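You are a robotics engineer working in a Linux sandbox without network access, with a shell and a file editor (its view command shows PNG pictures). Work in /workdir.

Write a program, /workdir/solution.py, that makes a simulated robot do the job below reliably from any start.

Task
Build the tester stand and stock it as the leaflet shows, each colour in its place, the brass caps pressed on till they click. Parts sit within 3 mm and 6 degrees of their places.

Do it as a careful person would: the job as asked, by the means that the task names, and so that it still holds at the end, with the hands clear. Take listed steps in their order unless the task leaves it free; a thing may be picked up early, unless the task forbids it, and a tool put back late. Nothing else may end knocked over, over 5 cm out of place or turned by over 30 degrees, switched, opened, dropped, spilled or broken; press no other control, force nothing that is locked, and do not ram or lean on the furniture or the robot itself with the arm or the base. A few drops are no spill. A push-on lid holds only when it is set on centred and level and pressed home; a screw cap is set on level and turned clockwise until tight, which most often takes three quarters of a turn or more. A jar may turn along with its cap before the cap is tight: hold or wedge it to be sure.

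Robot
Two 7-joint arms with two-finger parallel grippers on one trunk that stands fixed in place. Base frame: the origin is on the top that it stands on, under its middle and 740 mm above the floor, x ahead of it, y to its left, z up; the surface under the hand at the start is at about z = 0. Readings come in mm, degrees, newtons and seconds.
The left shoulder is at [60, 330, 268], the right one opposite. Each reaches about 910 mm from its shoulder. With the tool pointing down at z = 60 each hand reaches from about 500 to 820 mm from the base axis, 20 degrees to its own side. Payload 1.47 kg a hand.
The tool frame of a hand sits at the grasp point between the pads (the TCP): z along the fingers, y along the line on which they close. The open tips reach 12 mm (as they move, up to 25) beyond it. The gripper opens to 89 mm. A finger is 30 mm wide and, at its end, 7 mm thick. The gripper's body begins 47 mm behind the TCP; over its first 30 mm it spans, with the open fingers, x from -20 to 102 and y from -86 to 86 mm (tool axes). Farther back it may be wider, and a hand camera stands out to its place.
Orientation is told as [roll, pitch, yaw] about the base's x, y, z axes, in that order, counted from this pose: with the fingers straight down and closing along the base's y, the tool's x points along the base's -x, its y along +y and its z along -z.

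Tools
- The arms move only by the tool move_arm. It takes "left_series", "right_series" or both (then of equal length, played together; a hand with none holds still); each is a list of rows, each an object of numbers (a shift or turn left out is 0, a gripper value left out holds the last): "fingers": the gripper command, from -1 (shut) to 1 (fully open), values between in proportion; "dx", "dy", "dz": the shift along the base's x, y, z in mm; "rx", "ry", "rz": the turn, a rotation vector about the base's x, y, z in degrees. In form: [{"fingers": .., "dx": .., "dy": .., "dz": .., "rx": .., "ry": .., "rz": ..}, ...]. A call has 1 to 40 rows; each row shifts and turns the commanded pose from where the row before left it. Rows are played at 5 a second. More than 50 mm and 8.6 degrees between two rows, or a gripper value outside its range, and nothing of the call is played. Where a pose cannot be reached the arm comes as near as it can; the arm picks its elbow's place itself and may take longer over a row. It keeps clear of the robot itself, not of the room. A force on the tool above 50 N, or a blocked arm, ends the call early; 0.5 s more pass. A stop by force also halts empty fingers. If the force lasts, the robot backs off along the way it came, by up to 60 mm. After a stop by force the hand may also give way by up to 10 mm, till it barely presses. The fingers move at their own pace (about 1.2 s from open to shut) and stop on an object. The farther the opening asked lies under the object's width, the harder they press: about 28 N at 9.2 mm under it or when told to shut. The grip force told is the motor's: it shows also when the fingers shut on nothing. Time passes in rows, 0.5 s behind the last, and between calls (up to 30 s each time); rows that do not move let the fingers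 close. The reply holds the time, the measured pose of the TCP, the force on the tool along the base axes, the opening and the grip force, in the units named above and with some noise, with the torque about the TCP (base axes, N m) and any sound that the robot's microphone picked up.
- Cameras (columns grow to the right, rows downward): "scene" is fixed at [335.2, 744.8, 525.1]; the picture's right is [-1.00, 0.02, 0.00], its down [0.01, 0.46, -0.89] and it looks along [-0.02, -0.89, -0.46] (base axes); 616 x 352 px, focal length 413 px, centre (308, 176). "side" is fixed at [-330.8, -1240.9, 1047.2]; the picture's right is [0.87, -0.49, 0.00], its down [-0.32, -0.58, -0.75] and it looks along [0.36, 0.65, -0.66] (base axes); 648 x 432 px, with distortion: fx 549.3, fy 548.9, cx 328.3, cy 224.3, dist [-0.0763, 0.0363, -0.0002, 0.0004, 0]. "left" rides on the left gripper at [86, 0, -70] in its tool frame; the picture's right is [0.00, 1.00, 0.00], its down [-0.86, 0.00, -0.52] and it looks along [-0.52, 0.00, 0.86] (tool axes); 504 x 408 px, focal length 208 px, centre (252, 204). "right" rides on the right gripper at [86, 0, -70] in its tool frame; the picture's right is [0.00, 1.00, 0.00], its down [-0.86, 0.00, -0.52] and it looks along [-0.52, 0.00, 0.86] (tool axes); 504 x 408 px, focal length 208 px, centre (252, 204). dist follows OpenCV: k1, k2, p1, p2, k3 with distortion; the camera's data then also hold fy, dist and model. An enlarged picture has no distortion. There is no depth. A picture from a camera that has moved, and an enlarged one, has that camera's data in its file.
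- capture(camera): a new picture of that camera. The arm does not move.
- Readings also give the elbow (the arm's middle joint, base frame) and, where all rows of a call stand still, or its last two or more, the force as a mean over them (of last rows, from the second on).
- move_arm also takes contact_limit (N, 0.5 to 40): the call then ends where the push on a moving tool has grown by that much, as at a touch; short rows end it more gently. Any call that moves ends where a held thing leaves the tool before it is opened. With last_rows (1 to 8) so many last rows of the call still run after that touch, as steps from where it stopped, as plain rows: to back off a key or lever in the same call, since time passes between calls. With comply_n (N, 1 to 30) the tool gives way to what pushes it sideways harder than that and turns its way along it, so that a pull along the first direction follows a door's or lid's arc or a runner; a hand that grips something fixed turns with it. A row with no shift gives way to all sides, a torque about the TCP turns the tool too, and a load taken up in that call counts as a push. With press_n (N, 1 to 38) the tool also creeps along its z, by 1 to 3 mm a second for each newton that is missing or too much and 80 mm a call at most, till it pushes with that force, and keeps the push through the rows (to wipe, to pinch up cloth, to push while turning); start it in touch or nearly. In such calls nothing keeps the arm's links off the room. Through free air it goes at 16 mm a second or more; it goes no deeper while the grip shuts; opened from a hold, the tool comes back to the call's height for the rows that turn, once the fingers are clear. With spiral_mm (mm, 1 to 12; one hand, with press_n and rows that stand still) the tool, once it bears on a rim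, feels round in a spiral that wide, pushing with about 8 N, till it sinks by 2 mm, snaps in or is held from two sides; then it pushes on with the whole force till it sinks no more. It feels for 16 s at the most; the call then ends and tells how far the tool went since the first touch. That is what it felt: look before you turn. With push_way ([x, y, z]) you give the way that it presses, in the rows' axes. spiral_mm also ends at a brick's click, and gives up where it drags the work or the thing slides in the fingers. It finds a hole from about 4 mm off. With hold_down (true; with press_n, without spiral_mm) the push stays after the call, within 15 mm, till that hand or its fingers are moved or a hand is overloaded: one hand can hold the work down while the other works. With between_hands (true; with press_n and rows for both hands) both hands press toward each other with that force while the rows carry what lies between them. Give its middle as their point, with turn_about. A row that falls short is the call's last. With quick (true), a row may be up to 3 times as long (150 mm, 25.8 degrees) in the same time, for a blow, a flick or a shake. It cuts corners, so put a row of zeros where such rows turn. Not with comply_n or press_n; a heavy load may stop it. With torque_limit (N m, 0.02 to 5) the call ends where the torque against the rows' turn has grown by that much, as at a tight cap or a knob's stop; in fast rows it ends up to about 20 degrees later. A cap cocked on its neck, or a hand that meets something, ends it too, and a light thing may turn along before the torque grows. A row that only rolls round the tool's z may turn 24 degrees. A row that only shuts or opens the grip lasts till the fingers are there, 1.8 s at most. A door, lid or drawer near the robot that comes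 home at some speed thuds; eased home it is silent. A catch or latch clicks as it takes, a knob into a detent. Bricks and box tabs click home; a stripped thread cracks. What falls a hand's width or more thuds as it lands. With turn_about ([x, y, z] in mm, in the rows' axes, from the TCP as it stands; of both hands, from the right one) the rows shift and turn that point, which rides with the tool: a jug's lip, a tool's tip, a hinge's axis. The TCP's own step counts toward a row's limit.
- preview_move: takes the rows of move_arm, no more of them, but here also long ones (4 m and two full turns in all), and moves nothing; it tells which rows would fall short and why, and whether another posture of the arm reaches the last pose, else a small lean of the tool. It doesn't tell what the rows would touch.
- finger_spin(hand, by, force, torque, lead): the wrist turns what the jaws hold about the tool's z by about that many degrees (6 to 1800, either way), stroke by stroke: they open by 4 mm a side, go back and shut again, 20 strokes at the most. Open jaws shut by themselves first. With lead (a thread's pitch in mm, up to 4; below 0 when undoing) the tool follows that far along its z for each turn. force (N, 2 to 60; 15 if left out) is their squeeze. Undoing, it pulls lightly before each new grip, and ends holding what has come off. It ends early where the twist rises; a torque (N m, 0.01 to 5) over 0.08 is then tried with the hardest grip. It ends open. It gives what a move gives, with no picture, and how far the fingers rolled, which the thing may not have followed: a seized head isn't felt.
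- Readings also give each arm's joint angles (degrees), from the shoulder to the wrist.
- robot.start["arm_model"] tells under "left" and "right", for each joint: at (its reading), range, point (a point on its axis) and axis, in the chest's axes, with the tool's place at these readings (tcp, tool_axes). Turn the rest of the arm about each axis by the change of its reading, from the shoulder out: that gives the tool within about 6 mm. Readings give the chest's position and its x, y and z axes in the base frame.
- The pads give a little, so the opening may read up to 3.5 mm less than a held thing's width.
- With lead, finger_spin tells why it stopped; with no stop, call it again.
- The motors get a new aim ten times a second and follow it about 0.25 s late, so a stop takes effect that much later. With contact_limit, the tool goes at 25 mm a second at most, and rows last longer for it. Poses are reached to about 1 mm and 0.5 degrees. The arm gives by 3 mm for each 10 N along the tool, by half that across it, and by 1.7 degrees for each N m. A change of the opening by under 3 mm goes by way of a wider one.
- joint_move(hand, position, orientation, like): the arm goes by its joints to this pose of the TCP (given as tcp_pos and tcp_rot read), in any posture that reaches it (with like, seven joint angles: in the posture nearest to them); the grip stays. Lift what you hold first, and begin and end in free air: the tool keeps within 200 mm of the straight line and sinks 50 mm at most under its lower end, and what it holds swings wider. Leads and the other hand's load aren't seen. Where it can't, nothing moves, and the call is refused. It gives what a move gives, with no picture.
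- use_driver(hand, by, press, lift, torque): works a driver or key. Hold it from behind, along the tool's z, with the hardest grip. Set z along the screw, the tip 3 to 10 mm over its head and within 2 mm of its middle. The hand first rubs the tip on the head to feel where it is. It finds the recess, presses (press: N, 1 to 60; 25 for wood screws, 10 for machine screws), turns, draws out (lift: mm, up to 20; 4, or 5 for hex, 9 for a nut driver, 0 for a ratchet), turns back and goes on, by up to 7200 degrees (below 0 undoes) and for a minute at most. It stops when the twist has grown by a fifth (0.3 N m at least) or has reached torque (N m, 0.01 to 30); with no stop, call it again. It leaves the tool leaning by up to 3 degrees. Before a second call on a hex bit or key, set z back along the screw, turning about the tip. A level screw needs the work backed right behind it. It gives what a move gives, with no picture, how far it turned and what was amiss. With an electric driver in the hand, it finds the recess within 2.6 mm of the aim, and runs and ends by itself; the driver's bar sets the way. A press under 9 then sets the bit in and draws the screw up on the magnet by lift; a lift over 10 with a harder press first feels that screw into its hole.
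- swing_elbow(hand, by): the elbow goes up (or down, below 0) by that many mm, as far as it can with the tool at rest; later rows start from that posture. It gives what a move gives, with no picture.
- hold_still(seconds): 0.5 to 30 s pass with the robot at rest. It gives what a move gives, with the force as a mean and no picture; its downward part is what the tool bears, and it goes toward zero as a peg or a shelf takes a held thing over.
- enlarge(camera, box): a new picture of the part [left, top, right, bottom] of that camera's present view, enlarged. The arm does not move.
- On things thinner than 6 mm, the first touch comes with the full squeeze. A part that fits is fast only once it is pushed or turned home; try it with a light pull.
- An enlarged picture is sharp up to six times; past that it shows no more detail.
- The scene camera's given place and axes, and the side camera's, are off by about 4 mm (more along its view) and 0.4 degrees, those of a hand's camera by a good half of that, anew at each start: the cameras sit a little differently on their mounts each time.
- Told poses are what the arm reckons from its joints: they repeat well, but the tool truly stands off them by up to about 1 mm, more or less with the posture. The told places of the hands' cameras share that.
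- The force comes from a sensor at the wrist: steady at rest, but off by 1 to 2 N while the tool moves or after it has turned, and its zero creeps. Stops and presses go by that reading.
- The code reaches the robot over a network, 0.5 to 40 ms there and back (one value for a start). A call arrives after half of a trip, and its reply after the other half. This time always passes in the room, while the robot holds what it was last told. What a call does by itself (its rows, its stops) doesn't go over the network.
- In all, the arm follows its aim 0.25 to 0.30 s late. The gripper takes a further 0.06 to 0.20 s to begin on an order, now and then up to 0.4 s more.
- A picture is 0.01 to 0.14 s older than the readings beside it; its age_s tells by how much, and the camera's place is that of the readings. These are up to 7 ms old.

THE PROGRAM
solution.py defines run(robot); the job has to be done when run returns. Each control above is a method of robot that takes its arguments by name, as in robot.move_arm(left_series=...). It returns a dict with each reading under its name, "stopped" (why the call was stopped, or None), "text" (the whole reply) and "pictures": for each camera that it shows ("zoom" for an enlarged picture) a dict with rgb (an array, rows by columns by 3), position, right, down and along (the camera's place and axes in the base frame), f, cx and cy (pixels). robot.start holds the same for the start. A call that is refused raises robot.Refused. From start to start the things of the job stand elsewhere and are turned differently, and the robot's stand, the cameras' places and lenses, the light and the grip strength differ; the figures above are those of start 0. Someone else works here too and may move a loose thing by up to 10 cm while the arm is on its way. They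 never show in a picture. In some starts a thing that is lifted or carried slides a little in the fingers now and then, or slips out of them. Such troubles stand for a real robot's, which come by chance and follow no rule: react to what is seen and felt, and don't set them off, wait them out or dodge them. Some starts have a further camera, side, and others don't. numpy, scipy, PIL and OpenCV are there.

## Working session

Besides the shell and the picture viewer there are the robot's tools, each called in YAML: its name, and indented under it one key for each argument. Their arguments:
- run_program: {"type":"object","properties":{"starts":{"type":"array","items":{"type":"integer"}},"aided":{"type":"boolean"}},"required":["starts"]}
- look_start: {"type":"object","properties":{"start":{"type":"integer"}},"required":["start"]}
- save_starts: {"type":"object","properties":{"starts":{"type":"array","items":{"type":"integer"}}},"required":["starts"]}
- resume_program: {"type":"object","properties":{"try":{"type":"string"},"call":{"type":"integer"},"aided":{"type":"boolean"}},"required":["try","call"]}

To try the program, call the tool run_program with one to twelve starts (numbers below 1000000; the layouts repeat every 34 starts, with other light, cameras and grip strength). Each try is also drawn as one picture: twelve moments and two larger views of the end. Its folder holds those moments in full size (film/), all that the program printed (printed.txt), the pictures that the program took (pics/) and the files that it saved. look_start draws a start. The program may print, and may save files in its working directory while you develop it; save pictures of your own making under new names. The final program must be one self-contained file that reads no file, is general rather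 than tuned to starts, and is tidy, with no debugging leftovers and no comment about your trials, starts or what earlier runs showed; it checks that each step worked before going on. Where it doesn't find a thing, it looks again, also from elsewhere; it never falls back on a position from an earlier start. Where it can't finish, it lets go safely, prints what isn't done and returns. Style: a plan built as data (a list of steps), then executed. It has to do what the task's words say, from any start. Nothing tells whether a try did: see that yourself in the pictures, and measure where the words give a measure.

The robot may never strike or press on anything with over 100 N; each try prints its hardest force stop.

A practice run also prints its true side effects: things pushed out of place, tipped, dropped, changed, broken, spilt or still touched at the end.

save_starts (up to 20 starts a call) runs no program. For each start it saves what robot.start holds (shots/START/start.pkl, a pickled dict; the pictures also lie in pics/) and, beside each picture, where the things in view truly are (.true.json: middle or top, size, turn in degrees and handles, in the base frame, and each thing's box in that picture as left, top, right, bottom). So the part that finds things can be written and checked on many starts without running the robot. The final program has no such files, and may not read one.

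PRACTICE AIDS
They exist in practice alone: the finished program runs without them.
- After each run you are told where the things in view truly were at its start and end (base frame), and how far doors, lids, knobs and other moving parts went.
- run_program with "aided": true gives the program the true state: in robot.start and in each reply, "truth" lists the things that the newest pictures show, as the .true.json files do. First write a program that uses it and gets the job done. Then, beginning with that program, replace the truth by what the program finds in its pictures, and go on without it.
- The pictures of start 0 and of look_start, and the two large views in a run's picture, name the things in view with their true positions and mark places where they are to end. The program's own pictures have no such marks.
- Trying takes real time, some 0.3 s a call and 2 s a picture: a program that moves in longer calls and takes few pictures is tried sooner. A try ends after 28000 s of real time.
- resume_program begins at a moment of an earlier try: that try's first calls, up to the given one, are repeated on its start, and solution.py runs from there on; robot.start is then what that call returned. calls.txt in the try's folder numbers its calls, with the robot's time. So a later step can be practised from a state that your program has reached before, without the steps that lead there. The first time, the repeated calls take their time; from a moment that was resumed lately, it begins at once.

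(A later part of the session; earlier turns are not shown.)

View /workdir/runs/022_start2/film.png

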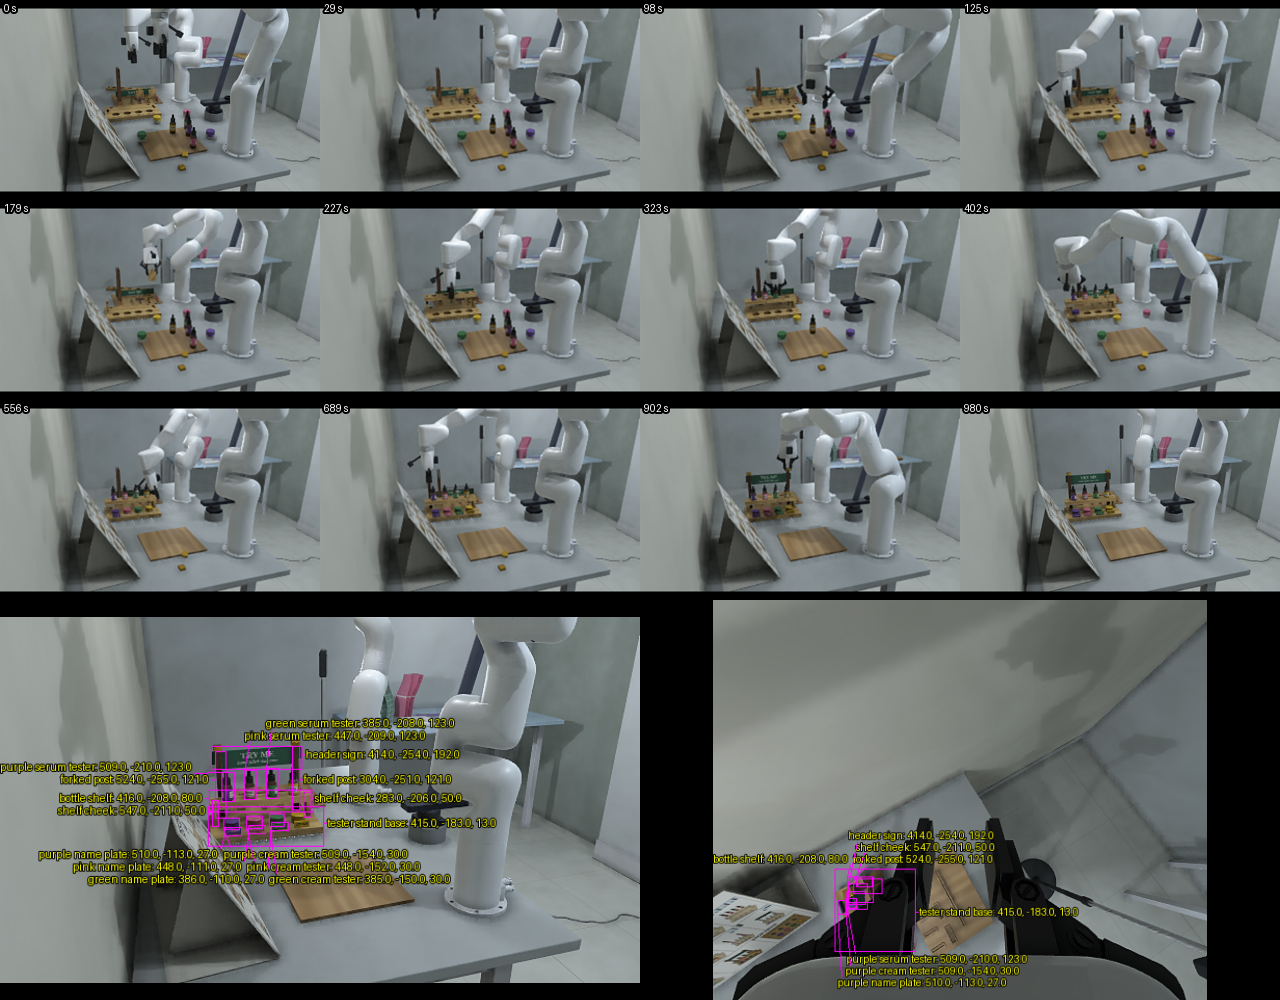

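```bash
cd /workdir && wc -l src/*.py && cat src/h_building.py
```

```text
   178 src/a_geom.py
   165 src/b_arm.py
   247 src/c_parts.py
   324 src/d_vision.py
   276 src/e_motion.py
   273 src/f_finding.py
   195 src/g_grasping.py
   386 src/h_building.py
    12 src/z_main.py
  2056 total
# ---------------------------------------------------------------- the plan


class Step:
    """One part goes `depth` deep into its seat on the base.

    It rests on the parts of the steps in `bearers`, and locks those in `covers` as well.
    """

    def __init__(self, kind, colour, seat, depth, bearers=(), covers=(), click=False):
        self.kind, self.colour, self.seat, self.depth = kind, colour, seat, depth
        self.bearers, self.covers, self.click = bearers, covers, click
        self.socket = self.thing = None
        self.clicked, self.tries, self.setbacks = False, 0, 0

    def __str__(self):
        return f"{Thing(self.kind, self.colour)} at {self.seat[0, 3]:+.0f} mm"


def leaflet_steps(colours):
    """The leaflet's steps in their order, for these colours of the columns."""
    columns = list(zip(colours, COLUMNS))
    cheeks = [Step(CHEEK, None, shift(x, 26, 10) @ turn(z=90), 16) for x in (-132, 132)]
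    shelf = Step(SHELF, None, shift(0, 26, 70), 20, cheeks)
    bottles = [Step(BOTTLE, colour, shift(x, 26, 75), 15, [shelf]) for colour, x in columns]
    jars = [Step(JAR, colour, shift(x, -32, 10), 16) for colour, x in columns]
    plates = [Step(PLATE, colour, shift(x, -72, 10), 16) for colour, x in columns]
    posts = [Step(POST, None, shift(x, 70, 10), 16) for x in (-110, 110)]
    sign = Step(SIGN, None, shift(0, 70, 166), 66, posts)
    caps = [Step(CAP, None, shift(z=212) @ post.seat, 10, [post], [sign], click=True) for post in posts]
    return [*cheeks, shelf, *bottles, *jars, *plates, *posts, sign, *caps]


# ---------------------------------------------------------------- keeping track of the table


class Surveyor(Planner):
    """Knows the things of the job and where their seats are."""

    def __init__(self, robot):
        super().__init__(robot)
        self.base, self.leaflet, self.rack, self.board = (Thing(kind) for kind in (BASE, LEAFLET, RACK, BOARD))
        layout = leaflet_steps(COLOURS)
        self.seats = [Socket(step.kind, self.base, step.seat) for step in layout]
        self.sockets = [Socket(kind, self.rack, T) for kind, T, _ in RACK_PLACES] + self.seats
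        self.parts = sorted((Thing(step.kind, step.colour) for step in layout),
                            key=lambda part: all(part.kind is not kind for kind, *_ in RACK_PLACES))
        self.things = [self.base, self.leaflet, self.rack, self.board, *self.parts]
        self.locked, self.movable = [], self.parts

    def missing(self):
        return [thing for thing in self.things if thing.pose is None]

    def find(self, things, views):
        """Searches the views for those of the things that have no pose."""
        for thing in things:
            if thing.pose is None and thing not in self.locked:
                fit = self.search(thing, views)
                if convincing(fit):
                    self.settle(thing, fit.pose)
                    self.track(thing, views)

    def refresh(self, views):
        """Searches the views for what is lost, and for what is not at its place any more."""
        if views:
            self.find(self.things, views)
            gone = []
            for thing in self.resting(*self.locked):
                if (thing.pose is not None and refuted(self.still_fit(thing, self.sights(thing, views)))
                        and not self.track(thing, views)):
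                    self.settle(thing, None)
                    gone.append(thing)
            self.find(gone, views)

    def examine(self, thing):
        """Looks at a part closely from all round, to be sure how it lies."""
        views = self.look_round(thing.middle(), max(90, thing.kind.radius + 30))
        if views:
            fits = [self.near_fit(thing, views), self.search(thing, views)]
            fit = likeliest([fit for fit in fits if fit], 0)
            flipped = self.fit(thing, self.sights(thing, views), fit.pose @ thing.kind.flip, LOOSE / 3)
            fit = max(fit, flipped, key=merit)
            self.settle(thing, fit.pose if plausible(fit) else None)
            self.refresh(views)
        thing.doubtful = thing.pose is None

    def survey(self):
        """Finds everything on the table, and gives the steps that the leaflet shows."""
        flat, views, colours = [self.base, self.rack, self.board], [], None
        self.keep_out = [UNSEEN] + fences(-520, 520)
        for again in range(3):
            views += self.sweep(UNSEEN_TOP + 30, bool(again))
            for arm in self.arms.values():
                arm.cast = colour_cast([arm.wide["rgb"]] + [view.rgb for view in views if view.arm is arm])
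            for count in (1, 4):
                self.find(self.things[:count], views)
                self.calibrate(flat, views)
            self.find(self.parts, views)
            colours = self.leaflet.pose is not None and self.read_leaflet(self.leaflet, views)
            if colours and not self.missing():
                break
        if not colours or self.base.pose is None:
            raise Setback("the base is not found" if colours else "the leaflet cannot be read")
        sides = [thing.middle()[1] for thing in self.resting()]
        self.keep_out = fences(min(sides) - 120, max(sides) + 120)
        for arm in reversed(self.arms.values()):
            views += self.circle(arm, min(
                (thing for thing in flat if thing.pose is not None),
                key=lambda t: abs(np.linalg.norm(t.middle() - SHOULDER[arm.hand]) - 450) - 130 * (t is self.base)).middle())
        self.calibrate(flat, views)
        for thing in self.resting():
            thing.doubtful = not thing.upright()
        steps = leaflet_steps(colours)
        for step, socket in zip(steps, self.seats):
            step.socket = socket
        return steps

    def seat(self, step):
        """Where the part has to end, given how the base and the bearers really stand."""
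        T = step.socket.pose()
        if len(step.bearers) == 1:
            bearer, = step.bearers
            drawn = bearer.socket.pose()
            return matched(bearer.kind, bearer.thing.pose, drawn) @ inverse(drawn) @ T
        if step.bearers:
            first, second = (apply(b.thing.pose, UP * b.kind.corners[:, 2].max()) for b in step.bearers)
            return pose([*(first + second)[:2] / 2, T[2, 3]]) @ turn(z=heading(second - first))
        return T

    def suited(self, step):
        return [thing for thing in self.parts if (thing.kind, thing.colour) == (step.kind, step.colour)]

    def undone(self, steps):
        """Notes which part sits in each seat, and gives the steps that are still to do."""
        for step in steps:
            step.thing = next((thing for thing in self.suited(step) if thing.socket is step.socket), None)
            step.clicked &= step.thing is not None
        done = [step for step in steps if step.thing and step.click == step.clicked]
        self.locked = [under.thing for step in done for under in (*step.bearers, *step.covers)]
        self.locked += [step.thing for step in done if step.click]
        self.movable = [thing for thing in self.parts if thing not in [step.thing for step in done]]
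        return [step for step in steps if step not in done]


# ---------------------------------------------------------------- building

WIGGLES = (1.0, 1.7, 2.5, 3.3)
TRIES = 10


class Builder(Surveyor):
    """Carries out the steps."""

    def pick(self, choice, wary):
        """Takes a thing; looks at it on the way down, and if wary also at its neighbours."""
        thing, arm, grasp = choice.thing, choice.arm, choice.grasp
        self.park(self.other(arm))
        self.hover(arm, choice.pick.part @ inverse(grasp.hold), choice.pick.joints)
        wide = [self.look(arm)] if wary else []
        for other in self.resting(thing) if wary else ():
            near = not other.socket and min(solid_distance(solid, thing.middle()) for solid in other.solids()) < 160
            if near and refuted(self.still_fit(other, self.sights(other, wide))) and not self.track(other, wide):
                raise Setback(f"the {other} is not where it was")
        views = []
        for height in (22, 0):
            views.append(self.look(arm, thing.corners()))
            if not self.follow(thing, views):
                self.settle(thing, None)
                raise Setback(f"the {thing} is not where it was")
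            part = matched(thing.kind, thing.pose, choice.pick.part)
            if misfit(thing.kind, part, choice.pick.part) > 12:
                raise Setback(f"the {thing} has moved")
            tool = part @ inverse(grasp.hold)
            self.glide(arm, shift(z=height) @ tool, 30 if height else 3,
                       width=grasp.opening, contact_limit=8 if height else 5)
            if arm.tool[2, 3] > tool[2, 3] + height + 3:
                thing.doubtful = True
                raise Setback(f"something is in the way of the {thing}")
        self.jaws(arm, 0)
        if not -3.8 < arm.width - grasp.width < 2 or arm.width < 1.5:
            thing.doubtful = True
            raise Setback(f"the jaws missed the {thing}")
        offset = twist_between(arm.tool, arm.tool @ grasp.hold, part)
        arm.load, arm.gripped, thing.socket = thing, arm.width, None
        arm.hold = twisted(np.eye(4), offset * [1, 0, 1, 0, 1, 0])[0] @ grasp.hold
        self.rise(arm)

    def take_aim(self, arm, step, load_too):
        """Sees where the seat is, and how the load sits in the fingers; gives the tool's goal."""
        thing = arm.load
        near = np.vstack([thing.corners(), apply(self.seat(step), thing.kind.corners)])
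        views = [self.look(arm), self.look(arm, near)]
        if load_too and not self.track_load(arm, views):
            raise Setback(f"the {thing} is not seen in the fingers")
        if not self.track(self.base, views):
            raise Setback("the base is not where it was")
        for bearer in step.bearers:
            bearer.thing.pose = self.still_fit(bearer.thing, self.sights(bearer.thing, views)).pose
        return matched(thing.kind, self.seat(step), thing.pose) @ inverse(arm.hold)

    def line_up(self, arm, step):
        """Brings the load to just above its seat; tells whether the way there was free."""
        tool = self.take_aim(arm, step, True)
        if not self.glide(arm, shift(z=step.depth + 5) @ tool, contact_limit=5):
            return False
        tool = self.take_aim(arm, step, False)
        for _ in range(3):
            if misfit(step.kind, shift(z=arm.tool[2, 3] - tool[2, 3]) @ tool @ arm.hold, arm.load.pose) < 0.6:
                break
            self.glide(arm, shift(z=step.depth + 4) @ tool @ inverse(arm.tool) @ arm.aim, contact_limit=5)
        return True

    def lower(self, arm, distance):
        """Lets the tool down slowly, till it has gone that far or touches something."""
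        rows = int(np.ceil(distance))
        for first in range(0, rows, 40):
            if self.climb(arm, [-distance / rows] * min(rows - first, 40), contact_limit=3)["stopped"]:
                return

    def sink(self, arm, step):
        """Lowers the load into its seat, wiggling where it catches; tells whether it is home."""
        def proud():
            return arm.load.pose[2, 3] - self.seat(step)[2, 3]

        self.lower(arm, proud() + 1)
        radii, before = list(WIGGLES), step.depth - 2
        while proud() > 2.5 and (radii or proud() < before - 2) and not (step.click and self.clicked):
            sinking, before = proud() < before - 2, proud()
            if sinking:
                self.push(arm, 6, int(3 + min(proud(), 30) / 3))
            else:
                self.wiggle(arm, radii.pop(0))
        for force in (8, 13, 18) if step.click else (8,):
            if -3 < proud() < step.depth - 4 and (force == 8 or not self.clicked):
                self.push(arm, force, 4)
        self.ease(arm)
        return self.clicked if step.click else abs(proud()) < 2.5

    def release(self, arm):
        arm.load = None
        self.jaws(arm, arm.width + RELEASE_GAP + 1)
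        self.rise(arm)

    def put(self, arm, step, reach):
        """Carries the load to the step's seat, puts it in and lets go."""
        thing, self.clicked = arm.load, False
        self.hover(arm, reach.part @ inverse(arm.hold), reach.joints)
        for _ in range(4):
            if self.line_up(arm, step) and self.sink(arm, step) or step.click and self.clicked:
                thing.pose, thing.socket, step.clicked = step.socket.pose(), step.socket, step.click
                return self.release(arm)
            self.track_load(arm, [self.look(arm), self.look(arm, thing.corners())])
            tool = matched(step.kind, self.seat(step), thing.pose) @ inverse(arm.hold)
            if arm.tool[2, 3] < tool[2, 3] + step.depth - 3:
                self.glide(arm, pose([*arm.tool[:2, 3], tool[2, 3] + step.depth + 3], tool[:3, :3]), 3, contact_limit=8)
            self.rise(arm)
        raise Setback(f"the {thing} does not go in")

    def confirm(self, arm, thing, step):
        """Checks by sight that the part stays in its seat, and right down in it."""
        views = [self.look(arm), self.look(arm, thing.corners())]
        self.track(self.base, views)
        if step.clicked:
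            return
        sights = self.sights(thing, views)
        fit = likeliest([self.still_fit(thing, sights), self.fit(thing, sights, shift(z=8) @ thing.pose, PROUD)], 0.15)
        if plausible(fit):
            self.settle(thing, fit.pose)
        elif not self.track(thing, views):
            self.settle(thing, None)
        if thing.socket is not step.socket:
            thing.doubtful = True
            raise Setback(f"the {thing} is not seen in its seat")

    def set_down(self, arm, reach):
        """Carries the load to a clear spot, lowers it till it rests there and lets go."""
        thing = arm.load
        self.hover(arm, reach.part @ inverse(arm.hold), reach.joints)
        self.track_load(arm, [self.look(arm), self.look(arm, thing.corners())])
        tool = matched(thing.kind, reach.part, thing.pose) @ inverse(arm.hold)
        if self.glide(arm, shift(z=8) @ tool, contact_limit=4):
            self.lower(arm, 10)
        self.release(arm)
        if not self.track(thing, [self.look(arm), self.look(arm, thing.corners())]):
            self.settle(thing, None)
            raise Setback(f"the {thing} does not stay where it was put")

    def carry_out(self, step):
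        """Puts a part into the step's seat, or makes a move that has to come before that."""
        loose = [thing for thing in self.suited(step) if thing in self.movable and thing.pose is not None]
        for thing in loose:
            if thing.doubtful:
                self.examine(thing)
        loose = [thing for thing in loose if thing.pose is not None]
        if not loose or self.base.pose is None:
            raise Setback("the part or the base is not found")
        seat, self.whim = self.seat(step), max(step.setbacks - 1, 0)
        choices = [self.choose(thing, [thing.pose], [seat], grasps(thing.kind.grips)) for thing in loose]
        direct = min(filter(None, choices), key=lambda choice: choice.cost, default=None)
        movable = [thing for thing in self.movable if thing.pose is not None]
        moves = itertools.chain([direct], (self.detour(thing, seat) for thing in loose),
                                (self.clearing(thing, seat, movable) for thing in loose))
        choice = next(filter(None, moves), None)
        if not choice:
            for thing in loose:
                thing.doubtful = True
            raise Setback("there is no way to take the part")
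        self.pick(choice, wary=not step.setbacks)
        if direct:
            self.put(choice.arm, step, choice.place)
            self.confirm(choice.arm, choice.thing, step)
        else:
            self.set_down(choice.arm, choice.place)

    def unload(self, arm):
        """Puts the load down at a clear spot, if the arm reaches one."""
        thing, grasp = arm.load, Grasp(0, arm.gripped, arm.gripped + RELEASE_GAP, arm.hold)
        self.rise(arm)
        for rest, spot in itertools.product(thing.kind.rests, self.clear_spots(thing)):
            goals = [T for goal in self.poses_at(thing, spot, rest) for T in alike(thing.kind, goal)]
            reach = self.reach(arm, thing, grasp, self.approaches(thing, grasp, goals, grasp.opening), 10)
            if reach:
                return self.set_down(arm, reach)

    def let_go(self, arm):
        """Frees the hand and lifts it; a load is first put down, at worst right where it is."""
        if arm.load:
            with contextlib.suppress(Setback):
                self.unload(arm)
        if arm.load:
            arm.load.doubtful = True
            self.glide(arm, shift(z=-arm.load.corners()[:, 2].min() - 3) @ arm.aim, contact_limit=4)
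        if arm.load or arm.squeeze > 2:
            self.release(arm)
        self.rise(arm)

    def recover(self, thorough):
        """Frees the hands and finds out how things stand after a setback."""
        for arm in self.arms.values():
            if arm.load or np.abs(arm.joints - PARKED).max() > 12:
                self.let_go(arm)
                self.jaws(arm, OPEN)
                self.refresh([self.look(arm)])
        for thing in self.missing():
            if thing.pose is None and thing.lost_at is not None:
                place, thing.lost_at = thing.lost_at * [1, 1, 0], None
                self.refresh(self.look_round(place))
                thorough |= thing.pose is None
        if thorough:
            self.refresh(self.sweep(CRUISE, True))

    def build(self, steps):
        """Does the steps in their order, till a last look all round shows that they hold."""
        upset = reviewed = thorough = False
        for _ in range(4 * len(steps)):
            step = None
            try:
                if upset:
                    upset = False
                    self.recover(thorough)
                undone = self.undone(steps)
                due = [step for step in undone if step.kind is undone[0].kind and step.tries < TRIES]
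                if due:
                    step, reviewed = min(due, key=lambda step: step.setbacks // 3), False
                    step.tries += 1
                    self.carry_out(step)
                elif undone or reviewed:
                    return
                else:
                    reviewed = True
                    self.refresh(self.look_round(self.base.middle(), 170))
            except Setback as trouble:
                print(f"{step or 'looking round'}: {trouble}")
                upset = True
                if step:
                    step.setbacks += 1
                    thorough = step.setbacks % 3 == 0 or any(t.pose is None for t in (self.base, *self.suited(step)))

    def withdraw(self):
        """Leaves both hands empty and clear of the work."""
        for arm in self.arms.values():
            for action in (self.let_go, self.park):
                with contextlib.suppress(Setback):
                    action(arm)
```

```bash
cd /workdir && cat src/c_parts.py src/f_finding.py
```

```text
# ---------------------------------------------------------------- the parts
# A part's frame has z up from the middle of its foot and x along its length. An edge sample
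# is a point, a direction and the normals of the two faces that meet there; a paint sample
# is a point and a normal, filed under a tint ("own" stands for the colour of the thing).


def segment(a, b, first, second, step):
    a, b = np.array(a, float), np.array(b, float)
    count = max(1, round(np.linalg.norm(b - a) / step))
    return [(a + (b - a) * (k + 0.5) / count, unit(b - a), first, second) for k in range(count)]


def prism(outline, thickness, step):
    """The edges of an outline (x, z; anticlockwise from the front) drawn out along y."""
    corners = np.array([(x, 0, z) for x, z in outline], float)
    ahead = np.roll(corners, -1, 0)
    normals, half = unit(np.cross(ahead - corners, [0, -1, 0])), np.array([0, thickness / 2, 0])
    out = []
    for k, (a, b) in enumerate(zip(corners, ahead)):
        out += segment(a - half, a + half, normals[k - 1], normals[k], step)
        for face in (half, -half):
            out += segment(a + face, b + face, normals[k], unit(face), step)
    return out


def slab(length, thickness, low, high, step):
    x = length / 2
    return prism([(-x, low), (x, low), (x, high), (-x, high)], thickness, step)


def mirrored(half):
    return half + [(-x, z) for x, z in half[::-1]]


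def slot(x, y, z, length, width, step, normal=UP):
    corners = [(x + i * length / 2, y + j * width / 2, z) for i, j in ((1, 1), (-1, 1), (-1, -1), (1, -1))]
    return [e for k in range(4) for e in segment(corners[k - 1], corners[k], normal, normal, step)]


def spokes(count):
    angles = np.arange(count) * 2 * np.pi / count
    return np.c_[np.cos(angles), np.sin(angles), np.zeros(count)]


def ring(radius, z, step, x=0.0, y=0.0, faces=(90, 90)):
    """A level circle; `faces` tells how far the normals that meet there point upward."""
    return [((x, y, z) + radius * out, np.cross(UP, out),
             *(np.cos(rise) * out + np.sin(rise) * UP for rise in np.radians(faces)))
            for out in spokes(round(2 * np.pi * radius / step))]


def flank(profile, step):
    """Samples (radius, z, normal's radial and upward part) along a turned profile."""
    return [(p[0], p[2], way[2], -way[0]) for (r0, z0), (r1, z1) in profile
            for p, way, _, _ in segment((r0, 0, z0), (r1, 0, z1), UP, UP, step)]


def patch(xs, ys, zs, normal):
    return [(point, normal) for point in lattice(xs, ys, zs)]


def band(radius, heights, count=8):
    return [(radius * out + z * UP, out) for out in spokes(count) for z in heights]


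def both_faces(xs, thickness, zs):
    return [p for s in (1, -1) for p in patch(xs, [s * thickness / 2], zs, (0, s, 0))]


# The jaws close along the part's y (across = 0) or x (across = 90) on `width`, `x` from its
# middle. The fingers go down to the height `tip`; slanted, they go `reach` past the middle.
Grip = namedtuple("Grip", "across width x tip reach cost")


class Kind:
    """The shape, the look and the handling of one kind of thing; no holes reach into its core."""

    def __init__(self, name, solids, edges, paint, flanks=(), turns=(0, 180), lying=(), grips=(), core=None):
        self.name, self.solids, self.turns, self.grips = name, solids, turns, grips
        self.core = [core] if core else solids
        self.edges, self.flanks = np.array(edges, float), np.array(flanks, float).reshape(-1, 4)
        self.paint = {tint: np.array(samples, float) for tint, samples in paint.items()}
        self.round = bool(len(flanks))
        self.corners = np.vstack([apply(s.pose, s.half * (
            np.vstack([spokes(12) + UP, spokes(12) - UP]) if s.round else lattice(*[(-1, 1)] * 3)))
            for s in solids])
        self.middle = (self.corners.min(0) + self.corners.max(0)) / 2
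        self.radius = np.linalg.norm(self.corners - self.middle, axis=1).max()
        self.rests = [np.eye(4)] + [turn(*way) for way in lying]
        self.flip = pose(self.middle) @ turn(y=180) @ pose(-self.middle)
        self.balls = balls_of(solids) if grips else None

    def outline(self, eyes, skip=1):
        """Edge points and directions for each eye (in the part's frame), and which face it."""
        points, ways, *normals = np.swapaxes(self.edges[::skip], 0, 1)
        facing = np.maximum(*(eyes @ n.T - (n * points).sum(1) for n in normals)) > 0
        points, ways = (np.broadcast_to(a, (len(eyes),) + a.shape) for a in (points, ways))
        radius, z, outward, upward = self.flanks[::skip].T
        cosine = ((radius - upward * (eyes[:, 2:] - z) / outward)
                  / (np.hypot(eyes[:, :1], eyes[:, 1:2]) + 1e-6))
        for side in (1, -1) if self.round else ():
            around = np.arctan2(eyes[:, 1:2], eyes[:, :1]) + side * np.arccos(np.clip(cosine, -1, 1))
            c, s = np.cos(around), np.sin(around)
            points = np.hstack([points, np.stack([radius * c, radius * s, z + 0 * c], -1)])
            ways = np.hstack([ways, np.stack([-upward * c, -upward * s, outward + 0 * c], -1)])
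            facing = np.hstack([facing, np.abs(cosine) < 0.9])
        return points, ways, facing


COLUMNS = (-93, -31, 31, 93)
COLOURS = ("purple", "pink", "green", "yellow")
ON_SIDE, ON_END, UPSIDE_DOWN = (90, 0, 0), (0, 90, 0), (180, 0, 0)

BASE = Kind(
    "base", [block((300, 172, 26), (0, 0, 13))],
    slot(0, 0, 26, 300, 172, 6)
    + [e for x in COLUMNS for e in ring(20.65, 26, 4, x, -32) + slot(x, -72, 26, 43.2, 5.3, 4)]
    + [e for s in (1, -1) for e in slot(132 * s, 26, 26, 13, 51, 4) + slot(110 * s, 70, 26, 17, 17, 4)],
    {"wood": patch((-140, -62, 0, 62, 140), (-60, 10, 78), [26], UP)},
    turns=(0,), core=block((300, 172, 10), (0, 0, 5)))
CHEEK = Kind(
    "cheek", [block((50, 12, 60), (0, 0, 30)), block((22, 12, 20), (0, 0, 70))],
    prism(mirrored([(25, 1.5), (25, 60), (11, 60), (11, 78.9)]), 12, 2.5) + slot(0, 0, 80.1, 19.8, 9.8, 2.5),
    {"wood": both_faces((-18, 0, 18), 12, (20, 50)) + patch((-18, 18), [0], [60], UP)},
    lying=[ON_SIDE, ON_END], grips=[Grip(90, 50, 0, 30, 4.5, 0), Grip(0, 12, 0, 40, 16, 1.5)])
SHELF = Kind(
    "shelf", [block((290, 50, 20), (0, 0, 10))],
    slot(0, 0, 20, 290, 50, 5) + slab(290, 50, 0, 20, 14)
    + [e for x in COLUMNS for e in ring(15.5, 20, 3.5, x)]
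    + [e for s in (1, -1) for z, normal in ((20, UP), (0, -UP)) for e in slot(132 * s, 0, z, 13, 23, 3, normal)],
    {"wood": [p for z, normal in ((20, UP), (0, -UP)) for p in patch((-118, -62, 0, 62, 118), (-18, 0, 18), [z], normal)]
     + both_faces((-100, 0, 100), 50, [10])},
    lying=[ON_END, ON_SIDE, UPSIDE_DOWN], grips=[Grip(0, 50, x, 3, 16, abs(x) / 40) for x in (0, -62, 62)], core=block((290, 50, 5), (0, 0, 2.5)))
BOTTLE = Kind(
    "serum bottle", [rod(30, 0, 57), rod(20, 57, 79), rod(9.4, 79, 96)],
    ring(15, 2.4, 3, faces=(-90, 0)) + ring(15.1, 17.3, 3, faces=(0, 0)) + ring(15.2, 50, 3, faces=(0, 0))
    + ring(9.6, 77.9, 2.5, faces=(30, 90)) + ring(4.6, 93.3, 2.5, faces=(10, 60)),
    {"own": band(15, (20, 47)), "dark": band(10, (66, 75), 5) + patch((-6, 6), (-6, 6), [79], UP)
     + patch([0], [0], (90, 94), UP)},
    flank([((15.1, 3), (15.1, 54)), ((10.5, 64), (10.5, 77)), ((4.95, 80), (4.95, 92))], 3),
    turns=range(0, 360, 10), lying=[ON_SIDE],
    grips=[Grip(0, 30, 0, 32, 12, 0), Grip(0, 30, 0, 20, 12, 0.3), Grip(0, 30, 0, 30, 5, 1), Grip(0, 20.5, 0, 62, 6, 2)])
JAR = Kind(
    "cream jar", [rod(40, 0, 40)],
    ring(20, 2.2, 3.5, faces=(-90, 0)) + ring(20.1, 15.1, 3, faces=(0, 0))
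    + ring(20.2, 38.8, 3, faces=(0, 45)) + ring(18.8, 40.3, 2.5, faces=(45, 90)),
    {"own": band(20, (26, 35), 10) + patch((-12, 0, 12), (-12, 0, 12), [40], UP)},
    flank([((20.1, 3), (20.1, 38))], 3),
    turns=range(0, 360, 10), lying=[ON_SIDE, UPSIDE_DOWN],
    grips=[Grip(0, 40, 0, 20, 17, 0), Grip(0, 40, 0, 27, 6, 0.7)])
PLATE = Kind(
    "name plate", [block((42, 4, 34), (0, 0, 17))], slab(42, 4, 1.2, 34, 2),
    {"own": both_faces(span(14, 4.7), 4, (6, 9, 12)) + both_faces((-17, 0, 17), 4, (18, 31.5))
     + patch((-15, -5, 5, 15), [0], [34], UP)
     + [p for s in (1, -1) for p in patch([21 * s], [0], (4, 12, 20, 28), (s, 0, 0))]},
    lying=[ON_SIDE], grips=[Grip(90, 42, 0, 18.5, 1, 0), Grip(0, 4, 0, 19, 16, 3)])
POST = Kind(
    "forked post",
    [block((16, 16, 170), (0, 0, 85))] + [block((16, 5.4, 52), (0, y, 196)) for y in (-5.3, 5.3)],
    [(turn(z=90)[:3, :3] @ np.array(e).T).T for e in prism(
        mirrored([(8, 1.5), (8, 221.6), (2.5, 221.6), (2.5, 170)]), 16, 3)],
    {"brown": band(8, (40, 90, 140, 165), 4)},
    lying=[ON_SIDE, ON_END],
    grips=[Grip(across, 16, 0, tip, 6.5, cost) for across in (0, 90) for tip, cost in ((170, 0), (115, 0.5))])
SIGN = Kind(
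    "header sign", [block((256, 4, 38), (0, 0, 33)), block((202, 4, 14), (0, 0, 7))],
    prism(mirrored([(101, 1.2), (101, 15.2), (128, 15.2), (128, 52)]), 4, 3),
    {"green": both_faces((-115, -90, -70, 70, 90, 115), 4, (25, 45)) + patch(span(100, 40), [0], [52], UP)},
    lying=[ON_SIDE], grips=[Grip(0, 4, -36, 22, 16, 0), Grip(0, 4, 0, 22, 16, 1)])
CAP = Kind(
    "brass cap", [block((23.2, 23.2, 13), (0, 0, 6.5))],
    slab(23.2, 23.2, 0, 10.2, 2.5) + slot(0, 0, 13, 22.4, 22.4, 2.5),
    {"brass": patch((-7, 0, 7), (-7, 0, 7), [13], UP) + band(11.6, [6], 4)},
    turns=range(0, 360, 90), lying=[ON_SIDE, UPSIDE_DOWN], grips=[Grip(0, 23.2, 0, 2.5, 9.5, 0)])

# Where the rack holds its parts, and the size of each holder.
RACK_PLACES = ([(CHEEK, shift(x, 30, 9), (60, 21, 8)) for x in (-105, -20)]
               + [(PLATE, shift(x, 88, 9) @ turn(z=90), (52, 13, 8)) for x in (-120, -65, -10, 45)]
               + [(POST, shift(115, y, 9) @ turn(z=90), (26, 26, 24)) for y in (85, 30)]
               + [(SIGN, shift(0, -25, 9), (212, 13, 10))])
RACK = Kind(
    "rack", [block((300, 240, 9), (0, 0, 4.5))]
    + [s for _, T, size in RACK_PLACES for s in placed(T, [block(size, (0, 0, size[2] / 2))])],
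    slot(0, 0, 9, 300, 240, 6),
    {"wood": patch(span(130, 65), (-100, -60, 0, 65), [9], UP),
     "green": [(point + (0, -25, 9), normal) for point, normal in SIGN.paint["green"]]},
    turns=(0,), core=block((300, 240, 9), (0, 0, 4.5)))
BOARD = Kind("board", [block((250, 230, 9), (0, 0, 4.5))], slot(0, 0, 9, 250, 230, 6),
             {"wood": patch(span(110, 55), span(100, 50), [9], UP)})

# The leaflet leans back; its plan view shows the colours of the four columns as discs.
PAGE = turn(x=55)
PAGE_RULES = [((-210, 0), (210, 0)), ((-210, 0), (-210, 297)), ((210, 0), (210, 297))]
DISCS = apply(PAGE, [(x, 29, 4) for x in (88, 113, 138, 163)])
LEAFLET = Kind(
    "leaflet", placed(PAGE, [block((424, 300, 8), (0, 148, 0))]) + [block((424, 110, 130), (0, 150, 65))],
    [np.array(e) @ PAGE[:3, :3].T for e in slot(127, 41, 4, 121, 64, 5) + [
        e for a, b in PAGE_RULES for e in segment((*a, 4), (*b, 4), UP, UP, 10)]],
    {"wood": np.array(patch((73, 100, 125, 150, 178), (18, 41, 60), [4], UP)) @ PAGE[:3, :3].T}, turns=(0,))


class Socket:
    """A hole that holds a part of one kind; `seat` is that part's pose on the holder."""

    def __init__(self, kind, holder, seat):
        self.kind, self.holder, self.seat = kind, holder, seat

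    def pose(self):
        return None if self.holder.pose is None else self.holder.pose @ self.seat


class Thing:
    """One thing on the table. `pose` is None while its place is not known."""

    def __init__(self, kind, colour=None):
        self.kind, self.colour = kind, colour
        self.pose = self.socket = self.lost_at = None
        self.doubtful = False

    def __str__(self):
        return f"{self.colour} {self.kind.name}" if self.colour else self.kind.name

    def solids(self):
        return placed(self.pose, self.kind.solids)

    def middle(self):
        return apply(self.pose, self.kind.middle)

    def corners(self):
        return apply(self.pose, self.kind.corners)

    def upright(self):
        return angle(self.pose[:3, 2], UP) < 10

    def lose(self):
        self.lost_at, self.doubtful = self.middle(), True
        self.pose = self.socket = None


def matched(kind, T, like):
    """Of the poses in which the part looks as it does at T, the one nearest to `like`."""
    relative = T[:3, :3].T @ like[:3, :3]
    twist = heading((relative[0, 0] + relative[1, 1], relative[1, 0] - relative[0, 1]))
    step = 360 / len(kind.turns)
    return T @ turn(z=twist if kind.round else step * round(twist / step))


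# ---------------------------------------------------------------- finding

# How far a pose is expected to be off (shift, then turn), for each way that a thing is kept.
FLAT = np.array([6, 6, 1, 0.2, 0.2, 4.0])
LOOSE = np.array([6, 6, 3, 4, 4, 6.0])
STANDING = np.array([6, 6, 0.5, 0.15, 0.15, 6])
STILL = np.array([0.7, 0.7, 0.5, 0.2, 0.2, 2])
PROUD = np.array([1, 1, 7, 0.5, 0.5, 2])
GRIPPED = np.array([0.5, 0.7, 0.5, 0.3, 0.25, 0.6])
SLID = np.array([3, 0.7, 6, 0.3, 0.6, 0.6])
SLIPPED = np.array([4, 0.7, 5, 0.7, 6, 1.5])
FLOORS = (0, 0, 9, 9, 26)
STAND_LEVELS = (10, 18, 26, 26, 38, 50, 70, 90)


def merit(fit):
    """How good a fit is. A part's plain underside fits too easily, and counts for less."""
    return fit.edges * ramp(fit.paint, -0.1, 0.3) + 0.4 * fit.paint - 0.08 * (fit.pose[2, 2] < -0.6)


def convincing(fit):
    return fit is not None and fit.edges > 0.27 and fit.paint > 0.15 and merit(fit) > 0.45


def plausible(fit):
    """Whether a fit will do for a thing that is expected there; glare may bleach its colour."""
    if not fit.kind.grips:
        return fit.edges > 0.42
    return convincing(fit) or fit.edges > 0.55 and fit.paint > 0.04


def refuted(fit):
    """Whether the views show the fit's place well, and nothing like the thing there."""
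    return fit.count > 40 and not plausible(fit) and (fit.edges < 0.3 or fit.paint < 0.1 or not fit.kind.grips)


def likeliest(fits, margin=0.04):
    """The first of the fits, unless a later and odder one is clearly better."""
    return fits[np.argmax([merit(fit) - k * margin - bool(k) * 3 / (fit.count + 5) for k, fit in enumerate(fits)])]


def stood(kind, T):
    """The pose in which the thing would stand upright on the floor nearest to its foot."""
    floor = min(FLOORS, key=lambda z: abs(z - T[2, 3])) if kind.grips else 0
    return pose([*apply(T, kind.middle)[:2], floor]) @ turn(z=heading(T[:3, 0])) @ pose(-kind.middle * [1, 1, 0])


def misfit(kind, T, wanted):
    """How far the worst corner of the part is from where it is wanted."""
    return np.linalg.norm(apply(T, kind.corners) - apply(matched(kind, wanted, T), kind.corners), axis=1).max()


def station(x, y, z, yaw):
    """The tool's pose when its camera looks straight down from this point."""
    return shift(x, y, z) @ turn(z=yaw) @ turn(y=CAMERA_TILT) @ DOWN @ shift(*-MOUNT[:3, 3])


class Finder(Mover):
    """Keeps the poses of the things up to date with the hand cameras."""

    def __init__(self, robot):
        super().__init__(robot)
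        self.sockets = []
        for arm in self.arms.values():
            arm.wide = robot.capture(camera=arm.hand)["pictures"][arm.hand]

    def look(self, arm, points=None, box=None):
        """A picture from the arm's camera, enlarged to a box or round some points."""
        if points is not None:
            box = self.box_round(arm, points)
        reply = self.robot.enlarge(camera=arm.hand, box=box) if box else self.robot.capture(camera=arm.hand)
        balls = np.vstack([arm.limbs(), self.other(arm).balls()])
        blinds = placed(arm.tool, hand_solids(arm.width)) + MAST + [block([1.8 * r] * 3, at) for *at, r in balls]
        return View(reply["pictures"]["zoom" if box else arm.hand], arm, blinds)

    def box_round(self, arm, points):
        wide = View(arm.wide, arm, [])
        pixels = np.clip(wide.pixels(apply(inverse(wide.camera()), points)), 0, wide.size)
        low, high = pixels.min(0) - 12, pixels.max(0) + 12
        size = wide.size * np.clip(((high - low) / wide.size).max(), 0.2, 1)
        corner = np.clip((low + high - size) / 2, 0, wide.size - size)
        return np.r_[corner, corner + size].round().astype(int).tolist()

    def sights(self, thing, views):
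        solids = self.solids(thing)
        return [Sight(view, solids + ([] if thing is view.arm.load else view.load)) for view in views]

    def hovering(self, thing, poses):
        """How far each pose is from resting on something: afloat, and sunk into it."""
        kind = thing.kind
        probes = carried(poses, np.vstack([np.c_[kind.corners, np.zeros(len(kind.corners))],
                                           np.r_[kind.middle, 0.9 * kind.solids[0].half.min()]]))
        cores = [solid for other in self.resting(thing) for solid in placed(other.pose, other.kind.core)]
        return np.array([room(probes, self.solids(thing) + [TABLE], 12.0), -room(probes, cores + [TABLE], 0.0)])

    def candidates(self, thing, sights, rest, floors):
        """Fits of the thing anywhere in sight, lying about as `rest` says on one of the floors."""
        kind = thing.kind
        large = kind.radius > 100
        poses = guesses(thing, sights, rest, floors, 12000 if large else 6000, self.random)
        poses = poses[self.hovering(thing, poses).max(0) < (9.5 if large else 4)] if len(poses) else poses
        sigma = np.array([50, 50, 2, 30, 30, 30.0]) if kind.grips else FLAT * [8, 8, 1, 1, 1, 8]
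        for T in narrow(thing, poses, sights, 7 if large else 4, sigma, None, self.random)[:3] if len(poses) else ():
            fit, = refine([Prior(thing, T, sights, T, central(kind, T[None])[0], sigma)])
            afloat, sunk = self.hovering(thing, fit.pose[None])[:, 0]
            if sunk < 9:
                yield fit._replace(edges=fit.edges - 0.02 * max(afloat - 3, sunk - 3, 0))

    def free_sockets(self, thing):
        taken = [other.socket for other in self.things if other is not thing]
        return [socket for socket in self.sockets
                if socket.kind is thing.kind and socket not in taken and socket.holder.pose is not None]

    def socket_near(self, thing, T, distance, degrees):
        """The socket in which the thing would have about this pose, or None."""
        for socket in self.free_sockets(thing):
            seat = matched(thing.kind, socket.pose(), T)
            apart = np.linalg.norm(apply(T, thing.kind.middle) - apply(seat, thing.kind.middle))
            if apart < distance and gap(T, seat)[1] < degrees:
                return socket
        return None

    def search(self, thing, views):
        """The best fit of the thing in a socket, or else anywhere in the views."""
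        kind, sights = thing.kind, self.sights(thing, views)
        fits = [self.fit(thing, sights, socket.pose(), LOOSE / 3) for socket in self.free_sockets(thing)]
        rests = [rest for other in kind.rests[1:] or kind.rests for rest in (kind.rests[0], other)]
        lays = [(rest, FLOORS if kind.grips else FLOORS[:1]) for rest in (rests * 3)[:6]]
        lays += [(rest, STAND_LEVELS) for rest in rests if kind.grips]
        for rest, floors in lays:
            if any(fit.edges > 0.45 and merit(fit) > 0.75
                   and min(angle(fit.pose[2, :3], r[2, :3]) for r in kind.rests) < 8 for fit in fits):
                break
            fits += self.candidates(thing, sights, rest, floors)
        return max(fits, key=merit, default=None)

    def fit(self, thing, sights, expected, sigma, frame=None):
        """The best fit of the thing near the expected pose; `sigma` goes by the axes of `frame`."""
        frame = central(thing.kind, expected[None])[0] if frame is None else frame
        starts = [expected]
        if sigma[:3].max() > 1.5:
            cloud = moved(expected, frame, self.random.normal(size=(600, 6)) * sigma * 0.8)
            starts += [*narrow(thing, cloud, sights, 2.0, sigma, frame[:3, :3], self.random, 8)[:2]]
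        fits = [refine([Prior(thing, T, sights, expected, frame, sigma)])[0] for T in starts]
        return max(fits, key=lambda f: merit(f) - 0.004 * np.sum((twist_between(frame, expected, f.pose) / sigma) ** 2))

    def still_fit(self, thing, sights):
        """The fit of a thing that has not moved, or that sits in the socket at its place."""
        socket = thing.socket or self.socket_near(thing, thing.pose, 14, 15)
        if not socket:
            return self.fit(thing, sights, thing.pose, STILL)
        seat = matched(thing.kind, socket.pose(), thing.pose)
        fit = self.fit(thing, sights, seat, STILL)
        return fit if fit.edges > 0.5 and misfit(thing.kind, fit.pose, seat) < 2.5 else fit._replace(pose=seat)

    def near_fit(self, thing, views):
        """The best fit of a thing near its last pose; the plainest account of it comes first."""
        kind, sights = thing.kind, self.sights(thing, views)
        if not kind.grips:
            return self.fit(thing, sights, stood(kind, thing.pose), FLAT)
        still = self.still_fit(thing, sights)
        if thing.socket and (still.count < 40 or still.edges > 0.55 and plausible(still)):
            return still
        loose = self.fit(thing, sights, thing.pose, LOOSE)
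        if not thing.upright():
            return likeliest([still, loose], 0)
        standing = self.fit(thing, sights, stood(kind, loose.pose), STANDING)
        if self.socket_near(thing, still.pose, 3, 6):
            return likeliest([still, likeliest([standing, loose])], 0.1)
        return likeliest([standing, still, loose])

    def settle(self, thing, T):
        """Notes a thing's pose, or that it is lost if T is None; what it holds goes along."""
        if T is None:
            thing.lose()
        else:
            thing.pose, thing.socket, thing.lost_at = T, self.socket_near(thing, T, 3, 6), None
        for rider in self.things:
            if rider.socket and rider.socket.holder is thing:
                rider.pose = rider.socket.pose()

    def track(self, thing, views):
        """Updates the pose of a thing that should be in the views; tells whether it is there."""
        fit = self.near_fit(thing, views)
        if plausible(fit):
            self.settle(thing, fit.pose)
        return plausible(fit) or bool(thing.socket) and not refuted(fit)

    def follow(self, thing, views):
        """Tracks a thing in the newest view, and in all of them if it has not moved meanwhile."""
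        before = thing.middle()
        if not self.track(thing, views[-1:]):
            return False
        return len(views) == 1 or np.linalg.norm(thing.middle() - before) > 6 or self.track(thing, views)

    def track_load(self, arm, views):
        """Updates how the load sits in the fingers; tells whether it may be taken to sit so."""
        thing, sights = arm.load, self.sights(arm.load, views)
        pads = arm.tool @ shift(z=12)
        fit = likeliest([self.fit(thing, sights, thing.pose, sigma, pads) for sigma in (GRIPPED, SLID, SLIPPED)], 0.03)
        if not plausible(fit) or fit.edges < 0.5:
            fit = likeliest([fit, self.fit(thing, sights, thing.pose, SLIPPED * [2, 1, 2, 1, 3, 1], pads)])
        if plausible(fit):
            thing.pose, arm.hold = fit.pose, inverse(arm.tool) @ fit.pose
        return not refuted(fit)

    def go_and_look(self, arm, tool, floor=CRUISE, **where):
        """A view from this pose of the tool, or None if the arm cannot go there."""
        joints = postures(arm.hand, tool)
        joints = joints[self.leeway(arm, joints, floor).min(1) > 0] if len(joints) else joints
        if not len(joints):
            return None
        try:
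            self.travel(arm, joints[np.argmin(strain(arm.hand, joints) + np.abs(joints - arm.joints).max(1) / 200)], floor)
        except Setback:
            return None
        return self.look(arm, **where)

    def sweep(self, floor, varied):
        """Views of the whole table from above, by both arms; if varied, from new places."""
        views = []
        for arm in self.arms.values():
            self.park(self.other(arm), floor)
            width, height = arm.wide["rgb"].shape[1::-1]
            box = [width // 6, 0, width - width // 6, height * 2 // 3]
            for y, yaw in ((520, 90), (270, 90), (400, -90), (130, -90)):
                x, y, z, yaw = [330, y, 470, yaw] + varied * self.random.uniform(-1, 1, 4) * [110, 110, 30, 60]
                side = SIDE[arm.hand]
                views.append(self.go_and_look(arm, station(x, y * side, z, yaw * side), floor, box=box))
        return [view for view in views if view]

    def circle(self, arm, middle, zoom=None):
        """Close views of a place from all round, enlarged to show `zoom` mm about it."""
        self.park(self.other(arm))
        views = []
        points = zoom and middle + zoom * lattice((-1, 1), (-1, 1), (0, 0.5))
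        for yaw in (-135, -45, 45, 135):
            tools = [pose(middle) @ turn(z=yaw) @ shift(back, 0, height) @ DOWN
                     for back in (-40, 40) for height in (170, 230, 290)]
            views += itertools.islice(filter(None, (self.go_and_look(arm, T, points=points) for T in tools)), 1)
        return views

    def look_round(self, middle, zoom=None):
        """Close views of a place, by the arm that gets round it more easily or else by both."""
        views = []
        for arm in sorted(self.arms.values(), key=lambda arm: abs(np.linalg.norm(middle - SHOULDER[arm.hand]) - 450)):
            if len(views) < 3:
                views += self.circle(arm, middle, zoom)
        return views

    def calibrate(self, things, views):
        """Finds how the cameras sit on their mounts from several views of flat things."""
        things = [thing for thing in things if thing.pose is not None]
        for _ in range(2 if things else 0):
            level = [stood(thing.kind, thing.pose) for thing in things]
            priors = [Prior(t, T, self.sights(t, views), T, T, FLAT * [1, 1, 0.3, 0.3, 0.3, 1]) for t, T in zip(things, level)]
            for thing, fit in zip(things, refine(priors, list(self.arms.values()))):
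                self.settle(thing, fit.pose)

    def read_leaflet(self, leaflet, views):
        """The colours of the four columns, from left to right, or None if they are not clear."""
        sights = self.sights(leaflet, views)
        votes = np.zeros((len(DISCS), len(COLOURS)))
        for k, disc in enumerate(DISCS):
            spots = [(disc + PAGE[:3, :3] @ (x, y, 0), PAGE[:3, 2]) for x, y in lattice(span(4, 2), span(4, 2))]
            for j, colour in enumerate(COLOURS):
                total, count = sum(s.paint_votes(np.array(spots), colour, leaflet.pose[None]) for s in sights)
                votes[k, j] = total[0] / (count[0] + 1)
        orders = sorted(itertools.permutations(range(len(COLOURS))), key=lambda o: -votes[range(len(o)), o].sum())
        lead = np.diff([votes[range(len(o)), o].sum() for o in orders[1::-1]])[0]
        return [COLOURS[j] for j in orders[0]] if lead > 0.3 else None
```

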